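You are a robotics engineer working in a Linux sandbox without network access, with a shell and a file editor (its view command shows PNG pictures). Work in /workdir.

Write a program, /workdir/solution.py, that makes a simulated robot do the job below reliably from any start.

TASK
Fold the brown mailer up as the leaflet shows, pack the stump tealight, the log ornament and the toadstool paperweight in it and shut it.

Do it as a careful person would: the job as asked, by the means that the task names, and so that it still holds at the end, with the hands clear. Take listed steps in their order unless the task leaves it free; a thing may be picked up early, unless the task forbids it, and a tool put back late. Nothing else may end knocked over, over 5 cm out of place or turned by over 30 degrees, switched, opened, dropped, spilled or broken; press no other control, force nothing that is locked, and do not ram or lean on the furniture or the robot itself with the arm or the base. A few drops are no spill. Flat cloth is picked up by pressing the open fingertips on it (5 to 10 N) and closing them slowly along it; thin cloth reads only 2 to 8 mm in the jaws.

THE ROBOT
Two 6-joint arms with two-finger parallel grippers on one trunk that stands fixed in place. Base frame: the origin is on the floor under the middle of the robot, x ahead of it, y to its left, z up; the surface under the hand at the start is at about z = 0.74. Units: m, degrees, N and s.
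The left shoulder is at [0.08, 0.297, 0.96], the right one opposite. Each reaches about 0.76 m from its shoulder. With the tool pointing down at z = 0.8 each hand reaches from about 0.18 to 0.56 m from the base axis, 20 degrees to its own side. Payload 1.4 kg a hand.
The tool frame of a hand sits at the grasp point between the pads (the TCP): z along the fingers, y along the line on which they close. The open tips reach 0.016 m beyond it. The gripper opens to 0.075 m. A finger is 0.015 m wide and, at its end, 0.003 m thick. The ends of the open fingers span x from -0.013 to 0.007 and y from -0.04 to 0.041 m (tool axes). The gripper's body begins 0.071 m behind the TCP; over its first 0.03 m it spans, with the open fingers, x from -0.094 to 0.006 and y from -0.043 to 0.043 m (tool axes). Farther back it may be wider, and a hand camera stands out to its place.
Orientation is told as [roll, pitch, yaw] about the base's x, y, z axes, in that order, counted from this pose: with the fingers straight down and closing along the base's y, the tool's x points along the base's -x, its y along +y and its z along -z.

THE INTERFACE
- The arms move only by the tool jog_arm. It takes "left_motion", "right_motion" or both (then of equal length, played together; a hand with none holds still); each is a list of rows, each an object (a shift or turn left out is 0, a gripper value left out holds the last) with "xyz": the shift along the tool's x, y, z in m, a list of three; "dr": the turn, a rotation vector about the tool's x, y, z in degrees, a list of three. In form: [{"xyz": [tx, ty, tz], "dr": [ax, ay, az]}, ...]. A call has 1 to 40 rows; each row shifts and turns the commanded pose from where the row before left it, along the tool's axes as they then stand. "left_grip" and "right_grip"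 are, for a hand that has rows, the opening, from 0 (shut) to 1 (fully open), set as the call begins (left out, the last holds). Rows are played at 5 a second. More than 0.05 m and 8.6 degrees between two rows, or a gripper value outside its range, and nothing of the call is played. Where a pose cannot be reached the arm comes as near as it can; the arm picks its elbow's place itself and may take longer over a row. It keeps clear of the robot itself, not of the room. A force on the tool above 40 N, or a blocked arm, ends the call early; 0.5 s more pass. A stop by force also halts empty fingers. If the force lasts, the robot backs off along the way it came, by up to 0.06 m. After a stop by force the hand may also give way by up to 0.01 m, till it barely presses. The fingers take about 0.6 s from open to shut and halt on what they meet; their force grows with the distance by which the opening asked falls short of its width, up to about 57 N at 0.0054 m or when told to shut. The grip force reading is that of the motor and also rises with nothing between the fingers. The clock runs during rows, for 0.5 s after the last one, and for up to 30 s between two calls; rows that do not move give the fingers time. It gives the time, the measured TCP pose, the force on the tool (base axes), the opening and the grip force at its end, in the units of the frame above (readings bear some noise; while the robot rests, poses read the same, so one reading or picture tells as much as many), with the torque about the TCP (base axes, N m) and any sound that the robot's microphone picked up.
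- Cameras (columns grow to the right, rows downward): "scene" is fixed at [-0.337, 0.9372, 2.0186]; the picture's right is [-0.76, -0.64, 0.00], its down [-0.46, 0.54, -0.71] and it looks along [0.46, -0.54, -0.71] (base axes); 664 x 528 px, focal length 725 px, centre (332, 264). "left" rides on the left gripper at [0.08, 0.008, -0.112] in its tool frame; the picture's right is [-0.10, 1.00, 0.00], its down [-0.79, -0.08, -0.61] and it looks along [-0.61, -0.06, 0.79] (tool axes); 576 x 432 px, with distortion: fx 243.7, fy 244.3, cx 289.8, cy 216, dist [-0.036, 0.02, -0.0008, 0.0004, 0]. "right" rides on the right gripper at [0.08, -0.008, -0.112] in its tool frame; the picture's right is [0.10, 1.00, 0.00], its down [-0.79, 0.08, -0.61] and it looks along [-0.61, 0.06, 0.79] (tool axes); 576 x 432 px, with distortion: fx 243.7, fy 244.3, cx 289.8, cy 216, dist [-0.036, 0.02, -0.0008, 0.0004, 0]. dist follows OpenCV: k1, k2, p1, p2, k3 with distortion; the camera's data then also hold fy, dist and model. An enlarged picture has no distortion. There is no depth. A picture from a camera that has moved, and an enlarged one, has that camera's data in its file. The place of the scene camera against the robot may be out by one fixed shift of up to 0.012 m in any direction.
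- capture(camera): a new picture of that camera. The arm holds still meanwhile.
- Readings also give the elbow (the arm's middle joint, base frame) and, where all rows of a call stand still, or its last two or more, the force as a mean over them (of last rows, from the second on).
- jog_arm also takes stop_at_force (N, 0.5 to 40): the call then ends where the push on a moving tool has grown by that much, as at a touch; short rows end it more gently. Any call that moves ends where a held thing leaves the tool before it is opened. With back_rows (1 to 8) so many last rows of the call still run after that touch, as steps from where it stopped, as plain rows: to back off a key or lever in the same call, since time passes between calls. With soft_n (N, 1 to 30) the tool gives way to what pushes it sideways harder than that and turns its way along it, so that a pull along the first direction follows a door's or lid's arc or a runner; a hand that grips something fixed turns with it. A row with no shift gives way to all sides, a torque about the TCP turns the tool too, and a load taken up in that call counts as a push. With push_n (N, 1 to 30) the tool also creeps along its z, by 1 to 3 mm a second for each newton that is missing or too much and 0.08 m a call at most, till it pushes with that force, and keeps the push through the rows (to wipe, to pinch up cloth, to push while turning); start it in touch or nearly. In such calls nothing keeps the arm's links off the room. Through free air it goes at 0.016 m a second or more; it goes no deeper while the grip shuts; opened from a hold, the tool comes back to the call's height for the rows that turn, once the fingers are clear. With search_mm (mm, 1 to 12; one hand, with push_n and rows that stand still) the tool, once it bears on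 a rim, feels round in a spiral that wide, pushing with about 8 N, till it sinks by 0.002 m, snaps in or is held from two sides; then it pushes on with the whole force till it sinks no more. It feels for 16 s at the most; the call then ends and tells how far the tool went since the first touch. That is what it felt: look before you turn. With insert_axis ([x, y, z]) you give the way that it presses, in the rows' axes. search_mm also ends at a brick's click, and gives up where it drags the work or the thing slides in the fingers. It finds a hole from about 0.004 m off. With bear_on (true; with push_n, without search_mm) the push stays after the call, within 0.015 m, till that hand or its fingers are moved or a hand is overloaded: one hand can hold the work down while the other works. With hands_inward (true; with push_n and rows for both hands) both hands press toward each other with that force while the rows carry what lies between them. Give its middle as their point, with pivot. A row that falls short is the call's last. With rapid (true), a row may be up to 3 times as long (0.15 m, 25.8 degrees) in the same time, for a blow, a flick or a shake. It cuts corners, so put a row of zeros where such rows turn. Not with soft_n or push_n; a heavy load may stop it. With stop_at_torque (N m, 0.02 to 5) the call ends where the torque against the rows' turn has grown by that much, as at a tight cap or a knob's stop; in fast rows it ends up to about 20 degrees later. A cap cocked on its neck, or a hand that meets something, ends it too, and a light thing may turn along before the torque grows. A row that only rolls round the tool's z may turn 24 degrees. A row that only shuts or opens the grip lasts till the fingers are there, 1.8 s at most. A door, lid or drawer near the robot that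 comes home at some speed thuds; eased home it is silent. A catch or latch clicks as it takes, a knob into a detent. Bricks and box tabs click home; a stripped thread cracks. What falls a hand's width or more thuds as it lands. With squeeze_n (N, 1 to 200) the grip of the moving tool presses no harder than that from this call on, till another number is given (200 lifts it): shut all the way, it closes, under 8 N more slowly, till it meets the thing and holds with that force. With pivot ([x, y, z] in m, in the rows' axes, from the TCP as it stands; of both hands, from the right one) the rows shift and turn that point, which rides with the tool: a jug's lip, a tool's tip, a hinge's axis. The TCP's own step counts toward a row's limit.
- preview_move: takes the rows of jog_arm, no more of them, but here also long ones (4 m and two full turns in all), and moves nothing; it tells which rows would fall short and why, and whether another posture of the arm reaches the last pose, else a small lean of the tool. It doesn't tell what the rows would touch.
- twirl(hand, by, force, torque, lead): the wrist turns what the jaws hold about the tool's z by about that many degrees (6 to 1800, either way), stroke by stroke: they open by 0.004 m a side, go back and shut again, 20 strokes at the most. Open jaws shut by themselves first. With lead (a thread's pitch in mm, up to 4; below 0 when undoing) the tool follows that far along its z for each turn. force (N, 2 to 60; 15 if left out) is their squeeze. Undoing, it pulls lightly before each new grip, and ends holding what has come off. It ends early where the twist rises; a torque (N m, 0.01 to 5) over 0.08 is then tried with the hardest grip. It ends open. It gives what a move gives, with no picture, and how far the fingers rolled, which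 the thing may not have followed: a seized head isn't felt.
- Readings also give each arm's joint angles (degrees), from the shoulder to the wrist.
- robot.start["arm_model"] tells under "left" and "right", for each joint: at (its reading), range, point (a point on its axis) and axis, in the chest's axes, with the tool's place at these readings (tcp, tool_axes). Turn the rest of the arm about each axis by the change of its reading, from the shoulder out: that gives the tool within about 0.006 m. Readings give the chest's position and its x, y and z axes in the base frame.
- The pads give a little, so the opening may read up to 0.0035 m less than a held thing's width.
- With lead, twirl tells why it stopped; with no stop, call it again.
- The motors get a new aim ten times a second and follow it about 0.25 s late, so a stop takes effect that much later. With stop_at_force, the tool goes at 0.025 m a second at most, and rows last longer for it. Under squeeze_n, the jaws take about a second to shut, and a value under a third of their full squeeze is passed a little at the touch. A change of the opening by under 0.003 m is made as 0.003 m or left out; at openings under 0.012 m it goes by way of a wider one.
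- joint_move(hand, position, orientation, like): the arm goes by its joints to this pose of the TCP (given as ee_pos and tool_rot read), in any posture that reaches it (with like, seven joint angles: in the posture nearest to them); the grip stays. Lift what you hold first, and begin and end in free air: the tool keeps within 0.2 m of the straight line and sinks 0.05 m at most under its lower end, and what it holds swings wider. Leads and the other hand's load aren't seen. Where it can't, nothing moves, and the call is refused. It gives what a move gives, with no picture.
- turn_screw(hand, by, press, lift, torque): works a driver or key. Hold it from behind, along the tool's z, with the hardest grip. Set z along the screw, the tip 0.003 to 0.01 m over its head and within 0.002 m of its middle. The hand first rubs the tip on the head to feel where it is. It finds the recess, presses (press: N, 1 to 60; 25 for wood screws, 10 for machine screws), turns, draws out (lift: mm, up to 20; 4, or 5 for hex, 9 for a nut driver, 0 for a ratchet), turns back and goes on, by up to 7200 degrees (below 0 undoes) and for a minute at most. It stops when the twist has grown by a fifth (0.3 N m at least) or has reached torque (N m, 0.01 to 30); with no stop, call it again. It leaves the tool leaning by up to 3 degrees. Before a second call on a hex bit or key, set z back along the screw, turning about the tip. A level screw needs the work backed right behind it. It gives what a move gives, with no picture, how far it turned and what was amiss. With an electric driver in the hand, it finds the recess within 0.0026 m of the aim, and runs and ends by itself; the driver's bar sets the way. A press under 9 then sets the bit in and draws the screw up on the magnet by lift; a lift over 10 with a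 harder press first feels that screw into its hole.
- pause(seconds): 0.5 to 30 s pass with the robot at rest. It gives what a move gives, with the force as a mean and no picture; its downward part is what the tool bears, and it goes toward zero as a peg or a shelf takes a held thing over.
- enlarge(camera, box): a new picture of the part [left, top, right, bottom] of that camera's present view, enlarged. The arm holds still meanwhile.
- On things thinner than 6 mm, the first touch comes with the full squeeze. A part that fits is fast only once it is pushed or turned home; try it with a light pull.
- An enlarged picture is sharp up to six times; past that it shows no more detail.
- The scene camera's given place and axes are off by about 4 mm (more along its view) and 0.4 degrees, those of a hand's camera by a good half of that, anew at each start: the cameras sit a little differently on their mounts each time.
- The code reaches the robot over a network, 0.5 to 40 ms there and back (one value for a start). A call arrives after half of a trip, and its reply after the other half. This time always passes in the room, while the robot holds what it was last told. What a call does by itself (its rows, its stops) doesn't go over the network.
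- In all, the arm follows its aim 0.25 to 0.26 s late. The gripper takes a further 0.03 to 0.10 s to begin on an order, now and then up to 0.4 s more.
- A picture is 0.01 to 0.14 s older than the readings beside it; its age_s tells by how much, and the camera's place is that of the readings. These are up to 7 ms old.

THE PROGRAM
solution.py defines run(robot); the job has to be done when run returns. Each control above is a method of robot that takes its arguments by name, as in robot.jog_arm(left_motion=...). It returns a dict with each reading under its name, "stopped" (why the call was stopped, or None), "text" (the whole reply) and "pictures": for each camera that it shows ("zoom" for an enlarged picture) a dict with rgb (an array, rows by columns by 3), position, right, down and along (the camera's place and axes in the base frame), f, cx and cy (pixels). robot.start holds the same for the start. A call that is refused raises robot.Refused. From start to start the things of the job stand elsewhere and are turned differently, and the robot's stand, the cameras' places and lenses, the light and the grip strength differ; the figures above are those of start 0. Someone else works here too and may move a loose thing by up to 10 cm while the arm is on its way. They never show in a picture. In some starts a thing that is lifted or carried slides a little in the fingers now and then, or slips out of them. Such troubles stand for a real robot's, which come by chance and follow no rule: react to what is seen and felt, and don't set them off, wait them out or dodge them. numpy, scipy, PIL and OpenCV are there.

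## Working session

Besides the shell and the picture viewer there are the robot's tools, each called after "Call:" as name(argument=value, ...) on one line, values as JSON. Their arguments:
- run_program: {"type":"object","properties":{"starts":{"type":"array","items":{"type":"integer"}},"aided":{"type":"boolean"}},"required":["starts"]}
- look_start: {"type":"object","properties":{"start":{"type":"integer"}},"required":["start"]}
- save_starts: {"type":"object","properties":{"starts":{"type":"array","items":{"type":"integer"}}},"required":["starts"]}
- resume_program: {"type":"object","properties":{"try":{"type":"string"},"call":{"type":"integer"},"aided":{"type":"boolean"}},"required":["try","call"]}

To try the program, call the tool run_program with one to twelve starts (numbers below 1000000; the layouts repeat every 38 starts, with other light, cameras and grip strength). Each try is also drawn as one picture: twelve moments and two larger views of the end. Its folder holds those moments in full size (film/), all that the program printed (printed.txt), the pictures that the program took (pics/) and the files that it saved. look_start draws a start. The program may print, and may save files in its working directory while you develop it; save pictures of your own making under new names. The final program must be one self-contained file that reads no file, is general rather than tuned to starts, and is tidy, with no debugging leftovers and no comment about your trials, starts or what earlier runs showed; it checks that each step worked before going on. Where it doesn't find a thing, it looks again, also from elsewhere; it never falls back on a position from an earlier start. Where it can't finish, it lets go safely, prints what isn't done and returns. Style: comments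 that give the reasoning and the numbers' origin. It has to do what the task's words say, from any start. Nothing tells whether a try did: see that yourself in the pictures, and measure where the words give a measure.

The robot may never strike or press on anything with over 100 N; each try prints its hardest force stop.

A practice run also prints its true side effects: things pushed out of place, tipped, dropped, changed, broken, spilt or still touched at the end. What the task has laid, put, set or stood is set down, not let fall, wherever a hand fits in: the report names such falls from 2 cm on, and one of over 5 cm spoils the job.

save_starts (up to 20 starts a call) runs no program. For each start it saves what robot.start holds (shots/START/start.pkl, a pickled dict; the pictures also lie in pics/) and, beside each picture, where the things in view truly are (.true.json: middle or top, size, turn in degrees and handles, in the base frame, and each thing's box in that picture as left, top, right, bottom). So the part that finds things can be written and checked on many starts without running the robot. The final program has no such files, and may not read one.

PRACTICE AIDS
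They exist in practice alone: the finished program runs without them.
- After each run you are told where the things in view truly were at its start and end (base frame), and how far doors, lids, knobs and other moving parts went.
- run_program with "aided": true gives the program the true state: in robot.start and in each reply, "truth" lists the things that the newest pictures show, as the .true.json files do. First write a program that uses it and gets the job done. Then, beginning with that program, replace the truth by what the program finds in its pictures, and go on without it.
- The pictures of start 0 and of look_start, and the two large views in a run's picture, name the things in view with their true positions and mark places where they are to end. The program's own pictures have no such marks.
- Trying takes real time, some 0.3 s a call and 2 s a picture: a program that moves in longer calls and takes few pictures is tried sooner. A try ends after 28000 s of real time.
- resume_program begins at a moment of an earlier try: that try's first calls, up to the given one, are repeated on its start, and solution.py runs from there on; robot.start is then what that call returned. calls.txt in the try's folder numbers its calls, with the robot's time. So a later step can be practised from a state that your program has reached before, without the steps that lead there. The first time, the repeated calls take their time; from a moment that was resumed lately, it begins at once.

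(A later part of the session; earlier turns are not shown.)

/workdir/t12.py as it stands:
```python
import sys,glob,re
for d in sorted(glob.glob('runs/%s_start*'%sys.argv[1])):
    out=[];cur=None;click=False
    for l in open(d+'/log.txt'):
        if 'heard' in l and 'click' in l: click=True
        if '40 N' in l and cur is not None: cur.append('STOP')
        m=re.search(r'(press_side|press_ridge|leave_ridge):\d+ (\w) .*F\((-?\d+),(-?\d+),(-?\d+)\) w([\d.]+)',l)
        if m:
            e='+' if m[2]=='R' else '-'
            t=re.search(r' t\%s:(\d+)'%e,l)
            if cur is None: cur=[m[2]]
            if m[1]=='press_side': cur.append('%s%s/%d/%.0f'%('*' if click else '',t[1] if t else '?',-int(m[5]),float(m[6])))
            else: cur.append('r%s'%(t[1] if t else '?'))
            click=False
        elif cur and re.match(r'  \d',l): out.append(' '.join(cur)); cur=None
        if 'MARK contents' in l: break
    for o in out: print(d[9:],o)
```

```bash
cd /workdir; ./S 060 | head -150; python3 t12.py 060 | head -120
```

```text
060_start38 [set_up#0] park:toa [walls#88] [all_ears#154] see#168:c92(0,-1,0) [outer_walls#186] see#194:c92(-1,0,0) see#220:c92(2,2,0) [inner_walls#222] #243:stopped in row 1 (right hand): force on tool passed its limit at 40 N  WD(lock_side,press_side) RETRY(inner 1#256) CC #303:stopped in row 2 (left hand): force on tool passed its limit at 40 N  WD(lock_side,press_side) RETRY(inner 1#327) RETRY(inner 2#351) RETRY(inner 3#375) WD(inner_walls) FAILED roll the inner walls down
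060_start39 [set_up#0] park:toa see#74:c99(42,-1,29) see#91:c99(25,0,20) [walls#105] [all_ears#171] [outer_walls#203] [inner_walls#239] #260:stopped in row 2 (right hand): force on tool passed its limit at 40 N  WD(lock_side,press_side) RETRY(inner 1#273) #291:stopped in row 7 (right hand): held thing left tool WD(lock_side,press_side) RETRY(inner 2#304) RETRY(inner 3#331) CC #380:stopped in row 1 (left hand): force on tool passed its limit at 40 N  WD(lock_side,press_side) RETRY(inner 1#404) RETRY(inner 2#428) RETRY(inner 3#452) CC [contents#480] pack:stu pack:log pack:toa [wings#543] [lid#592] DONE 638 972s F:89 B:91 lid:91 tuck:88 fe+:90 be+:90 w+:95 o+:90 t+:92 i+:88 fe-:90 be-:90 w-:95 o-:90 t-:93 i-:86
060_start42 [set_up#0] park:log park:toa [walls#91] WD(start_walls) RETRY(front 1#114) [all_ears#180] see#194:c91(0,-1,0) [outer_walls#212] see#220:c92(-1,-1,0) RETRY(outer 1#227) [inner_walls#263] RETRY(inner 1#297) RETRY(inner 2#321) RETRY(inner 3#356) WD(inner_walls) FAILED roll the inner walls down
060_start47 [set_up#0] park:stu park:toa park:log see#114:c99(-3,-14,15) [walls#128] [all_ears#196] [outer_walls#228] [inner_walls#264] #285:stopped in row 2 (right hand): force on tool passed its limit at 40 N  WD(lock_side,press_side) RETRY(inner 1#298) RETRY(inner 2#322) RETRY(inner 3#346) WD(inner_walls) FAILED roll the inner walls down
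060_start49 [set_up#0] park:toa see#74:c98(6,3,14) see#87:c97(5,-6,12) [walls#100] [all_ears#166] [outer_walls#198] [inner_walls#234] CC #288:stopped in row 3 (left hand): held thing left tool WD(lock_side,press_side) RETRY(inner 1#301) CC [contents#330] pack:stu park:log pack:log pack:toa [wings#413] [lid#460] DONE 505 750s F:89 B:91 lid:91 tuck:88 fe+:90 be+:90 w+:94 o+:90 t+:86 i+:93 fe-:90 be-:90 w-:95 o-:90 t-:94 i-:86
060_start51 [set_up#0] park:toa [walls#101] [all_ears#169] [outer_walls#201] [inner_walls#237] CC RETRY(inner 1#306) CC [contents#335] pack:stu pack:log pack:toa WD(pack,pack,take) !! SEARCH toadstool paperweight pack:toa [wings#417] [lid#466] DONE 511 765s F:89 B:91 lid:91 tuck:88 fe+:90 be+:90 w+:95 o+:90 t+:92 i+:87 fe-:90 be-:90 w-:95 o-:90 t-:93 i-:86
060_start54 [set_up#0] park:toa park:log [walls#106] [all_ears#174] [outer_walls#206] [inner_walls#242] #263:stopped in row 1 (right hand): force on tool passed its limit at 40 N  WD(lock_side,press_side) see#274:c92(6,0,0) RETRY(inner 1#276) CC RETRY(inner 1#336) CC [contents#364] pack:stu pack:log pack:toa [wings#438] [lid#489] DONE 534 802s F:89 B:91 lid:91 tuck:88 fe+:90 be+:90 w+:96 o+:90 t+:93 i+:86 fe-:90 be-:90 w-:95 o-:90 t-:93 i-:86
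060_start56 [set_up#0] park:toa see#73:c98(-18,19,-12) see#85:c98(-15,16,-10) [walls#98] [all_ears#164] [outer_walls#196] [inner_walls#232] #253:stopped in row 1 (right hand): force on tool passed its limit at 40 N  WD(lock_side,press_side) RETRY(inner 1#266) RETRY(inner 2#290) #309:right hand out of reach: row 1 (row 1: arm can't take that pose from this posture; short by 0.0 WD(lock_side,press_side) RETRY(inner 3#322) #338:right hand out of reach: row 1 (row 1: arm can't take that pose from this posture; short by 0.0 WD(lock_side,press_side) WD(inner_walls) FAILED roll the inner walls down
060_start57 [set_up#0] park:stu park:toa [walls#95] WD(start_walls) RETRY(front 1#118) [all_ears#184] [outer_walls#216] [inner_walls#252] #273:stopped in row 1 (right hand): force on tool passed its limit at 40 N  WD(lock_side,press_side) RETRY(inner 1#286) RETRY(inner 2#313) RETRY(inner 3#340) WD(inner_walls) FAILED roll the inner walls down
060_start59 [set_up#0] park:toa see#75:c98(9,-12,11) [walls#89] [all_ears#156] [outer_walls#188] [inner_walls#224] #245:stopped in row 2 (right hand): force on tool passed its limit at 40 N  WD(lock_side,press_side) RETRY(inner 1#258) RETRY(inner 2#282) CC #332:stopped in row 2 (left hand): force on tool passed its limit at 40 N  WD(lock_side,press_side) RETRY(inner 1#356) CC [contents#385] pack:stu pack:log pack:toa [wings#449] [lid#500] DONE 547 817s F:89 B:91 lid:91 tuck:88 fe+:90 be+:90 w+:95 o+:90 t+:92 i+:87 fe-:90 be-:90 w-:94 o-:90 t-:93 i-:86
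060_start62 [set_up#0] park:toa [walls#91] [all_ears#157] [outer_walls#189] [inner_walls#225] RETRY(inner 1#259) #270:stopped in row 1 (right hand): force on tool passed its limit at 40 N  WD(lock_side,press_side) RETRY(inner 2#283) RETRY(inner 3#310) CC #371:stopped in row 1 (left hand): force on tool passed its limit at 40 N  WD(lock_side,press_side) RETRY(inner 1#384) CC [contents#413] pack:stu pack:log pack:toa [wings#475] [lid#523] DONE 580 891s F:89 B:91 lid:91 tuck:88 fe+:90 be+:90 w+:95 o+:90 t+:86 i+:94 fe-:90 be-:90 w-:94 o-:90 t-:93 i-:86
060_start71 [set_up#0] park:toa park:log [walls#110] WD(start_walls) RETRY(front 1#133) [all_ears#201] [outer_walls#233] RETRY(outer 1#266) [inner_walls#284] #305:stopped in row 1 (right hand): force on tool passed its limit at 40 N  WD(lock_side,press_side) RETRY(inner 1#318) CC #365:stopped in row 1 (left hand): force on tool passed its limit at 40 N  WD(lock_side,press_side) RETRY(inner 1#389) CC [contents#418] pack:stu pack:log pack:toa [wings#482] [lid#531] DONE 576 870s F:89 B:91 lid:91 tuck:88 fe+:90 be+:90 w+:95 o+:90 t+:91 i+:88 fe-:90 be-:90 w-:95 o-:90 t-:93 i-:86
start38 R 99/-1/44 69/3/11 69/24/10 STOP 70/1/16
start38 R 68/1/44 67/3/10 67/26/10 *95/21/15 95/26/15 95/3/15 93/4/29 ?/-1/29 r93 r93 r93 r93 r94 r93 r93
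start38 L 98/0/44 69/3/11 69/25/10 STOP 73/1/20
start38 L 68/1/44 67/4/11 67/24/11 69/22/16 69/28/17 69/30/17 69/34/17 69/8/16 73/4/30 53/-1/30
start38 L 68/1/44 67/4/11 67/25/10 69/22/15 69/28/16 69/31/16 69/33/16 69/8/16 73/4/30 52/0/30
start38 L 67/0/44 68/4/11 68/25/10 69/22/16 69/26/16 69/30/16 69/34/16 69/10/16 73/5/30 53/0/30
start39 R 89/2/44 68/4/11 68/26/11 STOP 68/-1/21
start39 R 63/1/44 67/4/11 67/24/11 69/20/16 69/26/16 69/30/16 69/31/16 69/0/15
start39 R 62/1/44 66/3/11 66/27/10 69/20/17 69/27/17 69/30/17 69/32/17 72/5/15 70/3/30 48/-1/30
start39 R 61/0/44 65/2/11 65/23/10 *80/19/16 94/24/16 94/4/15 93/4/30 ?/-1/30 r93 r93 r93 r94 r93 r93
start39 L 98/0/44 69/3/11 69/25/10 STOP 72/0/20
start39 L 70/1/44 67/3/10 68/25/10 70/22/16 69/29/14 69/31/14 69/33/14 69/10/14 72/4/30 53/-1/30
start39 L 68/1/44 67/3/11 66/26/10 70/22/16 70/27/16 70/30/16 70/32/16 73/3/14 79/3/30 ?/0/30
start39 L *80/1/44 79/2/10 79/25/10 94/21/15 94/26/16 94/4/15 93/4/30 ?/-1/30 r93 r93 r93 r94 r93 r93
start42 R 95/0/44 69/3/10 69/22/10 69/18/16 69/26/16 69/27/16 69/30/16 70/5/13 70/3/30 ?/-1/30
start42 R 65/1/44 66/4/10 66/23/10 69/20/16 69/26/16 69/28/16 69/31/16 69/8/15 70/4/30 51/0/30
start42 R 65/-2/44 65/2/10 65/24/10 69/20/15 69/26/16 69/28/16 69/30/15 68/6/15 70/5/30 50/-1/30
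start42 R 63/-1/44 67/4/11 66/22/10 69/21/15 69/26/16 69/28/15 69/30/15 69/7/15 74/4/30 51/-1/30
start47 R 96/2/45 68/3/11 69/25/11 STOP 74/-1/21
start47 R 68/1/44 68/3/11 68/22/10 69/20/16 69/26/16 69/28/16 69/31/16 70/4/13 70/4/30 70/-1/30
start47 R 66/0/44 68/3/11 68/24/10 69/20/17 69/26/16 69/28/17 69/32/16 70/6/12 72/4/30 50/0/30
start47 R 67/0/45 67/3/11 67/23/10 69/20/16 69/26/16 69/28/16 69/31/16 70/1/15 70/4/29 70/0/30
start49 R 70/1/44 67/5/11 67/21/10 80/17/14 *86/23/15 88/4/15 87/3/30 ?/-1/30 r87 r87 r87 r87 r88 r87 r87
start49 L 99/0/44
start49 L 99/1/44 69/3/11 69/23/10 *95/19/14 95/24/14 95/6/14 95/4/30 95/0/30 r95 r95 r95 r94 r94 r94 r94
start51 R 76/0/44 69/4/11 70/26/11 *94/20/16 94/26/16 94/6/16 93/5/29 ?/-1/29 r93 r93 r93 r94 r93 r93
start51 L 95/2/43 69/3/11 69/24/11 69/19/17 69/25/17 69/27/17 69/29/17 76/2/16 78/2/30 ?/0/30
start51 L *80/1/44 80/3/13 80/22/12 94/19/17 94/25/17 94/7/17 93/5/29 93/-1/29 r93 r93 r93 r93 r94 r93 r93
start54 R 99/2/44 69/3/11 69/24/10 STOP 69/-1/15
start54 R 68/2/44 68/3/10 68/25/10 *86/18/14 95/23/14 95/4/14 95/3/30 ?/-1/30 r94 r94 r94 r94 r94 r94 r94
start54 L 98/1/44 69/3/10 69/24/10 69/22/16 69/27/16 69/30/16 69/33/17 72/6/13 78/4/30 ?/0/30
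start54 L *80/-2/44 80/1/10 80/24/10 95/19/15 95/25/15 95/6/15 95/3/30 ?/-1/30 r95 r95 r95 r94 r93 r93
start56 R 96/2/44 70/4/11 70/24/10 STOP 72/-1/18
start56 R 67/2/44 66/2/10 66/24/10 69/21/15 69/26/15 69/28/15 69/30/15 69/4/15 71/3/30 51/-2/30
start56 R 65/2/44 68/3/11 68/24/10 69/19/16 69/26/16 69/29/16 69/31/16 70/3/15 69/0/30
start56 R 65/1/43 68/4/11 68/25/10 69/20/15 69/27/16 69/29/16 69/31/16 69/6/15 69/1/30
start57 R 80/1/44 68/5/11 68/23/10 STOP 71/0/20
start57 R 62/1/44 67/2/11 67/23/10 72/23/18 72/28/18 72/29/18 72/32/17 71/10/17 69/4/30 45/0/30
start57 R 58/1/44 64/2/10 64/24/10 69/20/16 69/26/16 69/29/16 69/32/16 69/7/16 69/5/30 44/-1/30
start57 R 57/-1/44 65/3/10 64/24/10 71/22/17 71/27/17 71/29/17 71/32/17 70/10/16 69/5/30 44/-1/30
start59 R 94/1/44 69/3/11 69/27/11 STOP 72/0/21
start59 R 68/1/44 66/4/11 66/25/11 69/22/16 69/28/16 69/30/16 69/33/16 74/3/15 76/3/30 76/-2/30
start59 R 79/1/44 76/3/11 76/26/11 *94/20/16 94/27/16 94/8/15 93/5/30 ?/-1/30 r93 r93 r93 r93 r94 r93 r93
start59 L 98/1/44 70/3/10 70/25/10 STOP 70/0/14
start59 L 69/-2/42 66/3/10 66/25/10 *95/20/15 95/26/15 95/7/15 95/5/30 ?/0/30 r95 r95 r95 r94 r94 r93 r93
start62 R 82/1/44 67/3/10 67/25/11 69/22/17 69/27/17 69/29/17 69/34/17 69/7/17 68/3/30 46/-1/30
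start62 R 61/0/44 60/2/10 60/24/10 STOP 59/-1/16
start62 R 59/0/44 65/2/10 64/24/10 69/20/16 69/27/16 69/29/16 69/32/16 69/6/16 68/3/30 44/0/30
start62 R 56/2/44 65/2/10 65/23/10 79/19/14 *86/25/14 87/4/14 86/3/30 ?/-1/30 r86 r86 r86 r86 r88 r86 r86
start62 L 90/0/44 69/3/11 69/24/10 STOP 73/0/20
start62 L 66/0/44 65/2/10 65/23/10 *94/19/15 94/25/16 95/3/15 94/3/30 ?/0/30 r94 r94 r94 r94 r94 r94 r94
start71 R 98/1/42 69/3/10 69/27/10 STOP 69/0/15
start71 R 70/0/44 65/2/10 65/26/10 *80/20/15 89/25/15 90/4/15 89/3/30 ?/-1/30 r89 r89 r89 r89 r93 r92 r92
start71 L 96/0/44 69/3/10 69/23/10 STOP 70/-1/15
start71 L 67/0/44 66/4/11 66/24/10 *94/19/16 94/24/16 94/2/15 94/3/30 ?/0/30 r94 r94 r94 r93 r94 r94 r94
```

```bash
cd /workdir; diff src_059/g_fold.py src/g_fold.py; wc -l src/*.py
```

```text
31a32
>         self.lid_height = np.inf
38c39,41
<         return [self.at(hand, 0, 190, 245, 0, 25, 35), self.at(hand, 20, -25, 245, 0, 35, 20), self.at(hand, 10, -30, 170, -10, 25, 0)]
---
>         ahead = np.clip(390 - self.mailer[0], -50, 25)      # keeps to the middle of the arm's reach
>         return [self.at(hand, ahead, 190, 245, 0, 25, 35), self.at(hand, ahead + 20, -25, 245, 0, 35, 20),
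>                 self.at(hand, ahead + 10, -30, 170, -10, 25, 0)]
240a244
>         lean = np.interp(self.mailer[0], (335, 380), (8, 22))       # close in, that keeps the camera off the chest
243c247
<             return self.at(holder, -10, out, z, -25, 22, 0, force=force)
---
>             return self.at(holder, -10, out, z, -25, lean, 0, force=force)
391c395
<     def press_side(self, hand):
---
>     def press_side(self, hand, locked):
393,394c397
<         their slots. The hand leans so far that the bar behind its fingers can press them in.
<         Returns whether they clicked."""
---
>         their slots. The hand leans so far that the bar behind its fingers can press them in."""
397d399
<         clicks = self.clicks
405,409c407,414
<         self.move({hand: [astride(62, 26)]}, step=12)
<         self.move({}, grip={hand: 0}, rest=4, squeeze_n=10)     # the inner wall slides down as the grip eases
<         for down in range(28, 39, 2):       # the tabs take about 28 N, and the robot stops at 40 N
<             if self.clicks == clicks and np.linalg.norm(self.force(hand)) < 35:
<                 self.move({hand: [astride(62, down)]}, step=8, rest=3)
---
>         self.move({hand: [astride(62, 18)]}, step=12)
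>         # The squeeze holds the inner wall up. It drops under the bar once the fingers part a little.
>         self.move({}, grip={hand: self.opening(hand) + 4.5}, rest=4)
>         for down in (24, 28, 31):           # the robot stops at 40 N
>             self.move({hand: [astride(62, down)]}, step=8, rest=2)
>             if locked():
>                 self.expect({panel + END[hand]: 90 for panel in ('outer', 'top', 'inner', 'front ear', 'back ear')} | {'back': 88}, 2)
>                 break
412,413d416
<         if self.clicks > clicks:
<             self.expect({panel + END[hand]: 90 for panel in ('outer', 'top', 'inner', 'front ear', 'back ear')} | {'back': 88}, 2)
415d417
<         return self.clicks > clicks
435c437
<     def lock_side(self, hand, _):
---
>     def lock_side(self, hand, locked, _):
442c444,445
<             if self.press_side(hand):
---
>             self.press_side(hand, locked)
>             if locked():
538a542
>         self.lid_height = self.spot(hand)[2]
   245 src/a_geom.py
   119 src/b_belief.py
   395 src/c_vision.py
   200 src/d_motion.py
   156 src/e_watch.py
   220 src/f_porter.py
   554 src/g_fold.py
   180 src/h_job.py
  2069 total
```

```bash
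cd /workdir; sed -n 330,470p src/g_fold.py; echo ------; sed -n 388,450p src_059/g_fold.py; python3 t12.py 059
```

```text
                          grip={hand: 0}, step=20)
                arc = ((0, 25, 38), (4, 45, 27), (15, 55, 25), (30, 55, 25), (45, 55, 25), (60, 55, 25), (75, 52, 25), (92, 48, 25))
                self.move({hand: [self.on_side(hand, outer, inner, 50, force=1.5, radius=radius) for outer, inner, radius in arc]}, step=15)
                self.move({hand: [self.on_side(hand, outer, 25, 50, radius=30) for outer in (80, 60, 45, 35)]
                           + [self.at(hand, 0, 220, 70, 0, 15, 55), self.at(hand, -20, 225, 140, 0, 15, 30)]}, step=25)
                self.expect({'outer' + end: 38})

    @contextmanager
    def front_clamped(self, hand):
        """Grip the front wall and press the box down by it. This also keeps that wall upright."""
        def grip(z, ahead=-54, out=45):
            return self.at(hand, ahead, out, z, 90, 35, 0)
        above = -54 - 40 * cos(self.angle('front'))
        self.move({hand: [self.at(hand, above, 150, 125, 70, 25, 0), grip(95, above, 60)]}, grip={hand: 40})
        self.move({hand: [grip(27, above), grip(27)]}, step=25)
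        self.pinch(hand, 45, 1, 5)
        self.expect({'front': 90}, 2)
        self.clamped = hand, grip(27)
        self.brace(0, 18)
        yield
        self.brace(0, 0)
        self.move({}, grip={hand: 30}, rest=2)
        self.move({hand: [grip(95, out=60), self.at(hand, -50, 170, 140, 70, 20, 0)]})

    def brace(self, inward, down):
        hand, pose = self.clamped
        self.move({hand: [pressing(hand, pose, TIP, self.bench()[0] @ (0, -SIDE[hand] * inward, -down))]}, step=15, swing=4)

    def straighten_back(self, hand):
        """Draw the back wall upright by its wing. While it leans, its ear's corner stands under the side wall's top."""
        def pose(ahead, out, z=108):
            return self.at(hand, ahead, out, z, 0, 20, 45)
        self.move({hand: [pose(20, 190, 135), pose(130, 175, 115), pose(130, 105)]}, grip={hand: 0})
        self.move({hand: [pose(46, 105)]}, step=15)
        self.move({hand: [pose(85, 105), pose(85, 175, 125), pose(20, 190, 135)]}, step=25)
        self.expect({'back': 87})

    def crease_top(self, hand):
        """Bend the narrow top of the side wall over with a flat finger. Left to itself the next crease
        gives first, and the tabs then never reach their slots."""
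        outer, inner = self.side_angles(hand)

        def press(out, z, inward=0, down=0):
            return self.at(hand, 0, out, z, 0, 30, 55, force=(0, -inward, -down))
        self.move({hand: [self.at(hand, 0, 225, 115, 0, 15, 50), self.on_side(hand, outer, inner, 55, gap=25, radius=22),
                          self.on_side(hand, outer, inner, 55, gap=6, radius=18)]}, grip={hand: 0})
        self.move({hand: [self.on_side(hand, angle, inner + more, 55, force=force, radius=18)
                          for angle, more, force in ((55, 3, 1), (72, 6, 2), (90, 12, 3))]}, step=15)
        for stage in ((77, 76, 4, 4), (73, 68, 5, 9), (70, 60, 4, 15), (70, 57, 3, 22)):
            self.move({hand: [press(*stage)]}, step=15)
        self.move({hand: [press(72, 68), press(100, 85), press(160, 85), self.at(hand, 0, 215, 100, 0, 15, 55)]}, step=25)
        self.expect({'outer' + END[hand]: 50, 'top' + END[hand]: 49, 'inner' + END[hand]: 35})

    def roll_side(self, hand):
        """Take the side wall between the open fingers. The lower one brings the outer wall upright before
        the upper one rolls the inner wall down, which would else catch on the ears."""
        def fork(outer, radius, roll, lean=30, ahead=0, gap=2, force=4):
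            out, z = (93.3, CARD / 2) + radius * toward(outer) + gap * toward(outer - 90)
            return self.at(hand, ahead, out, z, 0, lean, roll, (0, 22, 17.5), (0, *(force * toward(outer + 90))))
        self.move({hand: [self.at(hand, 0, 225, 110, 0, 15, 55), fork(22, 95, 62, 22, force=0), fork(45, 48, 62, 25, gap=14, force=0)]},
                  grip={hand: 44})
        self.move({hand: [fork(60, 46, 60), fork(75, 44, 57), fork(90, 42, 55)]}, step=12)
        self.move({hand: [fork(90, 40, 40), fork(90, 34, 20, 40, 15), fork(90, 27, 0, 52, 32)]}, step=12, swing=6)
        self.expect({'inner' + END[hand]: 45})

    def press_side(self, hand, locked):
        """Squeeze the two walls together, with the ridge free to rise: the tabs then ride over the base to
        their slots. The hand leans so far that the bar behind its fingers can press them in."""
        def astride(z, down=0):
            return self.at(hand, -39, 88, z, 0, 52, -8, BAR, (0, 0, -down))
        for z, squeeze in ((69, 35), (75, 57)):
            self.move({hand: [astride(z)]}, step=12)
            self.move({}, grip={hand: 0}, rest=8, squeeze_n=squeeze)
            if self.opening(hand) < 17:     # three layers of card and some air
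                break
        else:
            raise Missed
        self.move({hand: [astride(62, 18)]}, step=12)
        # The squeeze holds the inner wall up. It drops under the bar once the fingers part a little.
        self.move({}, grip={hand: self.opening(hand) + 4.5}, rest=4)
        for down in (24, 28, 31):           # the robot stops at 40 N
            self.move({hand: [astride(62, down)]}, step=8, rest=2)
            if locked():
                self.expect({panel + END[hand]: 90 for panel in ('outer', 'top', 'inner', 'front ear', 'back ear')} | {'back': 88}, 2)
                break
        self.move({hand: [astride(63, 4)]}, step=20)
        self.move({}, grip={hand: 30}, rest=2)
        self.move({hand: [astride(68), astride(135), self.at(hand, -40, 190, 140, 30, 20, 10)]}, step=25)

    def on_ridge(self, hand, out, z, force=None):
        return self.at(hand, 0, out, z, 0, 20, 60, UPPER_TIP, force)

    def press_ridge(self, hand):
        """Press on the top of a side wall. That ridge is only 7 mm wide, so the lower finger first feels
        for the wall's outer face, which sets the upper one right."""
        self.move({hand: [self.at(hand, -10, 175, 120, 0, 20, 45), self.on_ridge(hand, 106, 80)]}, grip={hand: 12})
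        self.steer(hand, self.on_ridge(hand, 97, 67), UPPER_TIP, (0, 0, 0), 2, step=10)
        self.move({hand: [self.on_ridge(hand, 86, 67), self.on_ridge(hand, 86, 57)]}, step=5)
        self.move({hand: [self.on_ridge(hand, 88, 62, (0, -3, -22))]}, step=7, swing=3)
        if self.spot(hand, UPPER_TIP)[2] < 52:
            raise Missed

    def leave_ridge(self, hand):
        self.relax(hand)
        self.move({hand: [self.on_ridge(hand, 90, 64), self.on_ridge(hand, 98, 70)]}, step=12)
        self.move({hand: [self.on_ridge(hand, 140, 105), self.at(hand, -10, 175, 130, 0, 20, 40)]})

    def lock_side(self, hand, locked, _):
        with self.front_clamped(OTHER[hand]):
            if self.angle('back') < 82:
                self.straighten_back(hand)
            if self.side_angles(hand)[1] < 55:
                self.crease_top(hand)
            self.roll_side(hand)
            self.press_side(hand, locked)
            if locked():
                self.press_ridge(hand)      # the tabs click while the wall's top is still 10 degrees short
                self.leave_ridge(hand)

    # -------------------------------------------------------------------- the lid

    def hinge(self):
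        """(ahead, z) of the lid's crease."""
        return (54, CARD / 2) + 59 * toward(self.angle('back'))

    def wing(self, hand, _):
        """Sweep a wing round with one finger, then pinch it flat on the lid."""
        lid, finger = self.hinge()[0] + 1, np.array([0, -30.5, 16])

        def sweep(angle, gap=3, radius=36):
            return self.at(hand, lid - radius * sin(angle) + gap * cos(angle), 82.2 + radius * cos(angle) + gap * sin(angle),
                           102, 90, 68, 0, finger)

        def astride(out):
            return self.at(hand, lid - 2, out, 102, 90, 68, 0)
        with self.front_clamped(OTHER[hand]):
            self.move({hand: [self.at(hand, 20, 210, 125, 80, 50, 0), sweep(0, 22, 90), sweep(0, 22)]}, grip={hand: 58})
            for angle in (15, 48, 75, 105, 128):
                if angle > 90:          # the push has turned inward, and the aim ahead would take the finger off the wing
                    self.trim[hand][0] = 0
                self.steer(hand, sweep(angle), finger, (-3.5 * cos(angle), -3.5 * sin(angle), 0), 5, tries=3, step=14)
------
        self.move({hand: [fork(90, 40, 40), fork(90, 34, 20, 40, 15), fork(90, 27, 0, 52, 32)]}, step=12, swing=6)
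        self.expect({'inner' + END[hand]: 45})

    def press_side(self, hand):
        """Squeeze the two walls together, with the ridge free to rise: the tabs then ride over the base to
        their slots. The hand leans so far that the bar behind its fingers can press them in.
        Returns whether they clicked."""
        def astride(z, down=0):
            return self.at(hand, -39, 88, z, 0, 52, -8, BAR, (0, 0, -down))
        clicks = self.clicks
        for z, squeeze in ((69, 35), (75, 57)):
            self.move({hand: [astride(z)]}, step=12)
            self.move({}, grip={hand: 0}, rest=8, squeeze_n=squeeze)
            if self.opening(hand) < 17:     # three layers of card and some air
                break
        else:
            raise Missed
        self.move({hand: [astride(62, 26)]}, step=12)
        self.move({}, grip={hand: 0}, rest=4, squeeze_n=10)     # the inner wall slides down as the grip eases
        for down in range(28, 39, 2):       # the tabs take about 28 N, and the robot stops at 40 N
            if self.clicks == clicks and np.linalg.norm(self.force(hand)) < 35:
                self.move({hand: [astride(62, down)]}, step=8, rest=3)
        self.move({hand: [astride(63, 4)]}, step=20)
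        self.move({}, grip={hand: 30}, rest=2)
        if self.clicks > clicks:
            self.expect({panel + END[hand]: 90 for panel in ('outer', 'top', 'inner', 'front ear', 'back ear')} | {'back': 88}, 2)
        self.move({hand: [astride(68), astride(135), self.at(hand, -40, 190, 140, 30, 20, 10)]}, step=25)
        return self.clicks > clicks

    def on_ridge(self, hand, out, z, force=None):
        return self.at(hand, 0, out, z, 0, 20, 60, UPPER_TIP, force)

    def press_ridge(self, hand):
        """Press on the top of a side wall. That ridge is only 7 mm wide, so the lower finger first feels
        for the wall's outer face, which sets the upper one right."""
        self.move({hand: [self.at(hand, -10, 175, 120, 0, 20, 45), self.on_ridge(hand, 106, 80)]}, grip={hand: 12})
        self.steer(hand, self.on_ridge(hand, 97, 67), UPPER_TIP, (0, 0, 0), 2, step=10)
        self.move({hand: [self.on_ridge(hand, 86, 67), self.on_ridge(hand, 86, 57)]}, step=5)
        self.move({hand: [self.on_ridge(hand, 88, 62, (0, -3, -22))]}, step=7, swing=3)
        if self.spot(hand, UPPER_TIP)[2] < 52:
            raise Missed

    def leave_ridge(self, hand):
        self.relax(hand)
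        self.move({hand: [self.on_ridge(hand, 90, 64), self.on_ridge(hand, 98, 70)]}, step=12)
        self.move({hand: [self.on_ridge(hand, 140, 105), self.at(hand, -10, 175, 130, 0, 20, 40)]})

    def lock_side(self, hand, _):
        with self.front_clamped(OTHER[hand]):
            if self.angle('back') < 82:
                self.straighten_back(hand)
            if self.side_angles(hand)[1] < 55:
                self.crease_top(hand)
            self.roll_side(hand)
            if self.press_side(hand):
                self.press_ridge(hand)      # the tabs click while the wall's top is still 10 degrees short
                self.leave_ridge(hand)

    # -------------------------------------------------------------------- the lid

    def hinge(self):
        """(ahead, z) of the lid's crease."""
        return (54, CARD / 2) + 59 * toward(self.angle('back'))
start12 R 72/1/44 66/4/11 66/30/10 72/26/11 73/27/12 73/28/12 74/30/12 75/32/12 78/33/12 79/35/12 *80/6/12 79/5/30 ?/-1/30 r79 r79 r79 r79 r85 r83 r83
start12 L 97/1/44 69/3/11 69/30/10 *84/28/12 85/6/12 85/5/30 85/0/30 r85 r85 r85 r94 r92 r92
start14 R 82/-2/44 68/4/11 68/28/10 *84/25/12 84/1/12 84/3/30 ?/-1/30 r84 r84 r84 r85 r84 r84
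start14 L 99/1/44 69/3/10 69/28/10 70/27/10 70/28/10 71/29/10 71/31/10 72/33/10 STOP 70/0/9
start14 L 71/1/42 65/2/10 67/26/9 67/26/9 68/28/10 69/31/10 69/32/10 70/34/10 70/9/10 77/4/30 ?/0/30
start14 L *80/0/44 79/2/10 79/28/10 79/26/10 79/27/10 79/28/10 79/29/10 79/32/10 82/34/10 82/6/11 82/5/30 ?/0/30
start17 R 87/2/44 68/3/11 68/31/10 *80/26/12 80/8/12 79/4/30 ?/-1/30 r79 r79 r79 r79 r79 r87 r86 r86
start17 L 95/2/44 68/2/10 69/30/10 69/29/10 69/31/10 70/30/10 *94/30/11 94/6/11 93/4/30 ?/1/30 r93 r93 r93 r94 r93 r93
start2 R 98/-1/44 69/3/10 70/28/10 70/29/10 *88/25/12 88/4/12 88/4/30 ?/-2/30 r88 r88 r88 r88 r94 r93 r93
start2 L 98/-1/44 69/3/10 69/27/10 69/28/10 70/29/10 *89/27/11 90/8/11 89/4/30 89/-1/30 r89 r89 r89 r90 r89 r89
start20 R 95/2/44 69/3/11 70/26/11 *86/23/12 86/6/12 86/3/30 ?/0/30 r86 r86 r86 r86 r87 r86 r86
start20 L 87/0/44 68/4/11 69/26/10 69/27/10 69/28/10 *85/30/11 86/6/11 85/4/30 ?/0/30 r85 r85 r85 r90 r89 r89
start23 R 88/0/45 69/4/11 69/29/10 *84/25/12 85/5/12 84/3/30 ?/-2/30 r84 r84 r84 r86 r84 r84
start23 L 98/1/44 69/3/10 69/30/10 *85/24/12 85/4/12 85/3/30 ?/0/30 r85 r85 r85 r85 r93 r92 r92
start30 R 92/2/44 68/3/11 68/29/10 *82/23/12 82/7/12 82/3/30 ?/-1/30 r82 r82 r82 r82 r82 r87 r86 r86
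start30 L 99/0/44 69/3/11 69/29/10 STOP *84/1/10
start32 R 91/1/42 69/3/10 69/29/10 *83/24/11 83/4/12 82/4/29 82/-2/29 r82 r82 r82 r86 r85 r85
start32 L 98/2/44 70/3/10 70/28/11 *87/25/12 87/3/12 87/3/30 87/0/30 r87 r87 r87 r87 r94 r93 r93
start37 R 86/4/44 68/2/11 68/29/11 *84/24/12 84/5/12 84/3/30 84/0/30 r84 r84 r84 r84 r88 r88 r88
start37 L 98/0/44 68/3/10 69/29/10 *86/25/12 86/6/12 86/4/29 ?/0/30 r85 r85 r85 r85 r85 r85 r85 r85
start6 R 84/0/44 67/3/10 68/29/10 *81/27/12 81/6/12 81/5/30 ?/0/30 r81 r81 r81 r89 r88 r88
start6 L 98/0/44 69/2/10 69/30/10 *82/26/12 83/4/11 83/3/30 ?/-2/30 r83 r83 r83 r83 r94 r93 r93
```

```bash
cd /workdir; cat src/h_job.py; diff src_059/h_job.py src/h_job.py
```

```text
# --------------------------------------------------------------------- the job

EAR_IN = 65


class Job(Folder):
    """The steps in the leaflet's order, each checked in pictures and tried again if need be."""

    def survey(self, *doubtful):
        """Look the mailer and the things over; again from closer by if the mailer is not where it was."""
        for _ in range(3):
            with suppress(Missed):
                self.stand_by()
            before = self.mailer
            views, share = self.measure(*doubtful)
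            if share > .85 and np.linalg.norm(self.mailer[:2] - before[:2]) < 30:
                self.note_things(views)
                return
        raise Failed('make out how the mailer lies')

    def achieve(self, what, action, done, doubtful=(), station=None, tries=4):
        for attempt in range(tries):
            if station is not None:
                self.bring(station)
            try:
                action(attempt)
            except Missed:
                self.withdraw()
            self.survey(*doubtful)
            if done():
                return
        raise Failed(what)

    def plan_stations(self):
        """Where the mailer is worked on. The arms bend a crease well only if it runs ahead between
        them, so the lid first lies to the side that is nearer, and then away from the robot."""
        self.lid_hand = 'left' if self.mailer[2] > -90 else 'right'
        self.front_hand, side = OTHER[self.lid_hand], SIDE[self.lid_hand]
        edge = min(x for x in range(100, 600, 5) if self.inside_table((x, 0)) > 0)
        foot = self.rear_at(np.arange(-100, 101, 5)).min()
        # A side flap reaches 220 mm from the middle, and the base 93 mm.
        self.first = np.array([max(min(390, foot - 235), edge + 95, 350), -35 * side, 90 * side - 90.])
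        self.second = np.array([max(420, edge + 85), 0, -90.])

    def zone(self, station):
        """Points of the table that the card and the low hands will still pass over."""
        places = list(self.route(station))
        lanes = [(self.second, y) for y in range(-270, 271, 30)]
        if station is self.first:
            places += list(np.linspace(self.first, self.second, 12))
            lanes += [(self.first, y * SIDE[self.lid_hand]) for y in range(-240, 331, 30)]
        angles = {} if station is self.first else self.belief.angles()
        card = np.concatenate([card_points(place, angles)[::3] for place in places])
        hands = [place[:2] + (x, y) for place, y in lanes for x in (-45, 0, 45)]
        return cKDTree(np.r_[card[card[:, 2] < TABLE + 30, :2], hands])

    def handle(self, name, action):
        """Do something with a thing. If that goes wrong, get clear and look for it again. One that has
        slipped out over the box and is nowhere on the table lies in the box."""
        try:
            action()
        except Missed:
            over_box = self.taken is not None and (abs(self.spot(self.hand_for[name])[:2]) < (65, 110)).all()
            with suppress(Missed):
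                self.put_back(name)
            self.withdraw()
            if name not in self.packed and not self.search(name):
                if not over_box or self.angle('outer+') < 80:
                    raise Failed('find the ' + name)
                self.note_packed(name)

    def clear_way(self, station):
        zone = self.zone(station)
        for _ in range(10):
            gaps = {name: zone.query(place[:2])[0] for name, place in self.things.items()}
            in_way = [name for name in gaps if gaps[name] < 50]
            if not in_way:
                return
            name = max(in_way, key=lambda name: abs(self.things[name][1]))
            self.handle(name, lambda: self.park(name, zone))
            self.survey()
        raise Failed('clear the table for the folding')

    def bring(self, station, closeness=1.):
        """Have the mailer at its station, with the things out of the way. The slack is what the joints'
        ranges allow; it widens with each try, since a poor place is still better than giving up."""
        slack, reserve = np.array((35, 35, 10) if station is self.first else (18, 28, 5.5)), 0
        for attempt in range(9):
            self.clear_way(station)
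            if (abs(self.mailer - station) < slack * (closeness + attempt / 6)).all():
                return
            try:
                if self.angle('back') < 30:
                    self.slide_blank(station, reserve)
                elif self.angle('front') > 55 and self.angle('lid') < 15:
                    self.shift_box(station)
                else:
                    return
            except Missed:
                self.withdraw()
                reserve = min(reserve + 3, 9)
            self.survey()
        raise Failed('move the mailer to where both arms reach it')

    def put_in(self, name):
        for _ in range(6):
            self.bring(self.second)
            if self.packing(name, self.things[name], self.obstacles(name))[0] < 0:
                self.handle(name, lambda: self.park(name, self.zone(self.second)))
            else:
                self.handle(name, lambda: self.pack(name))
            self.survey()
            if name in self.packed:
                return
        raise Failed('pack the ' + name)

    def set_up(self):
        self.settle(*HANDS)
        self.calibrate()
        self.explore()
        self.share_out()
        self.plan_stations()
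        self.survey()
        self.bring(self.first, .4)

    def walls(self):
        angle = self.angle
        self.achieve('start the front and back walls', self.start_walls, lambda: angle('front') > 12 and angle('back') > 6,
                     (('base', 'back'), 'base', 'front'), self.first)
        self.achieve('fold the back wall up', self.back_wall, lambda: angle('back') > 65, ('back', 'back ear+', 'back ear-'), self.first)
        self.achieve('fold the front wall up', self.front_wall, lambda: angle('front') > 65, ('front', 'front ear+', 'front ear-'))
        self.bring(self.second, .7)

    def all_ears(self):
        for hand in HANDS:
            ears = 'back ear' + END[hand], 'front ear' + END[hand]
            self.achieve('fold the ears in', partial(self.ears, hand), lambda: min(map(self.angle, ears)) > EAR_IN,
                         (*ears, 'front', 'back'), self.second)

    def outer_walls(self):
        for hand in HANDS:
            side = 'outer' + END[hand], 'inner' + END[hand]
            self.achieve('fold the outer walls up', partial(self.raise_side, hand), lambda: self.angle(side[0]) > 22, side, self.second, 6)

    def inner_walls(self):
        for hand in HANDS[::-1]:
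            outer, clicks = 'outer' + END[hand], self.clicks

            def locked():
                return self.clicks > clicks
            self.achieve('roll the inner walls down', partial(self.lock_side, hand, locked),
                         lambda: locked() and self.angle(outer) > 80, (outer,), self.second)

    def contents(self):
        for name in ROW:
            self.put_in(name)

    def wings(self):
        for hand in HANDS[::-1]:
            wing = 'wing' + END[hand]
            self.achieve('fold the wings in', partial(self.wing, hand), lambda: self.angle(wing) > 78, (wing,), self.second)

    def lid(self):
        # The shut lid lies inside the box's outline, so pictures tell only that it has not sprung up
        # again. The fingers tell that it went home, just under the walls' 62 mm.
        self.achieve('shut the lid', self.shut, lambda: self.lid_height < 64 and self.angle('lid') > 74, ('lid', 'tuck'), self.second)

    STEPS = ('set_up', 'walls', 'all_ears', 'outer_walls', 'inner_walls', 'contents', 'wings', 'lid')


def run(robot):
    job = Job(robot)
    try:
        for step in job.STEPS:
            getattr(job, step)()
    except Failed as failure:
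        job.withdraw()
        print('Not done: could not', failure)
149,151c149,154
<             side, clicks = ('outer' + END[hand], 'inner' + END[hand]), self.clicks
<             self.achieve('roll the inner walls down', partial(self.lock_side, hand),
<                          lambda: self.clicks > clicks and self.angle(side[0]) > 80, side[:1], self.second)
---
>             outer, clicks = 'outer' + END[hand], self.clicks
> 
>             def locked():
>                 return self.clicks > clicks
>             self.achieve('roll the inner walls down', partial(self.lock_side, hand, locked),
>                          lambda: locked() and self.angle(outer) > 80, (outer,), self.second)
163c166,168
<         self.achieve('shut the lid', self.shut, lambda: self.angle('lid') > 84, ('lid', 'tuck'), self.second)
---
>         # The shut lid lies inside the box's outline, so pictures tell only that it has not sprung up
>         # again. The fingers tell that it went home, just under the walls' 62 mm.
>         self.achieve('shut the lid', self.shut, lambda: self.lid_height < 64 and self.angle('lid') > 74, ('lid', 'tuck'), self.second)
```

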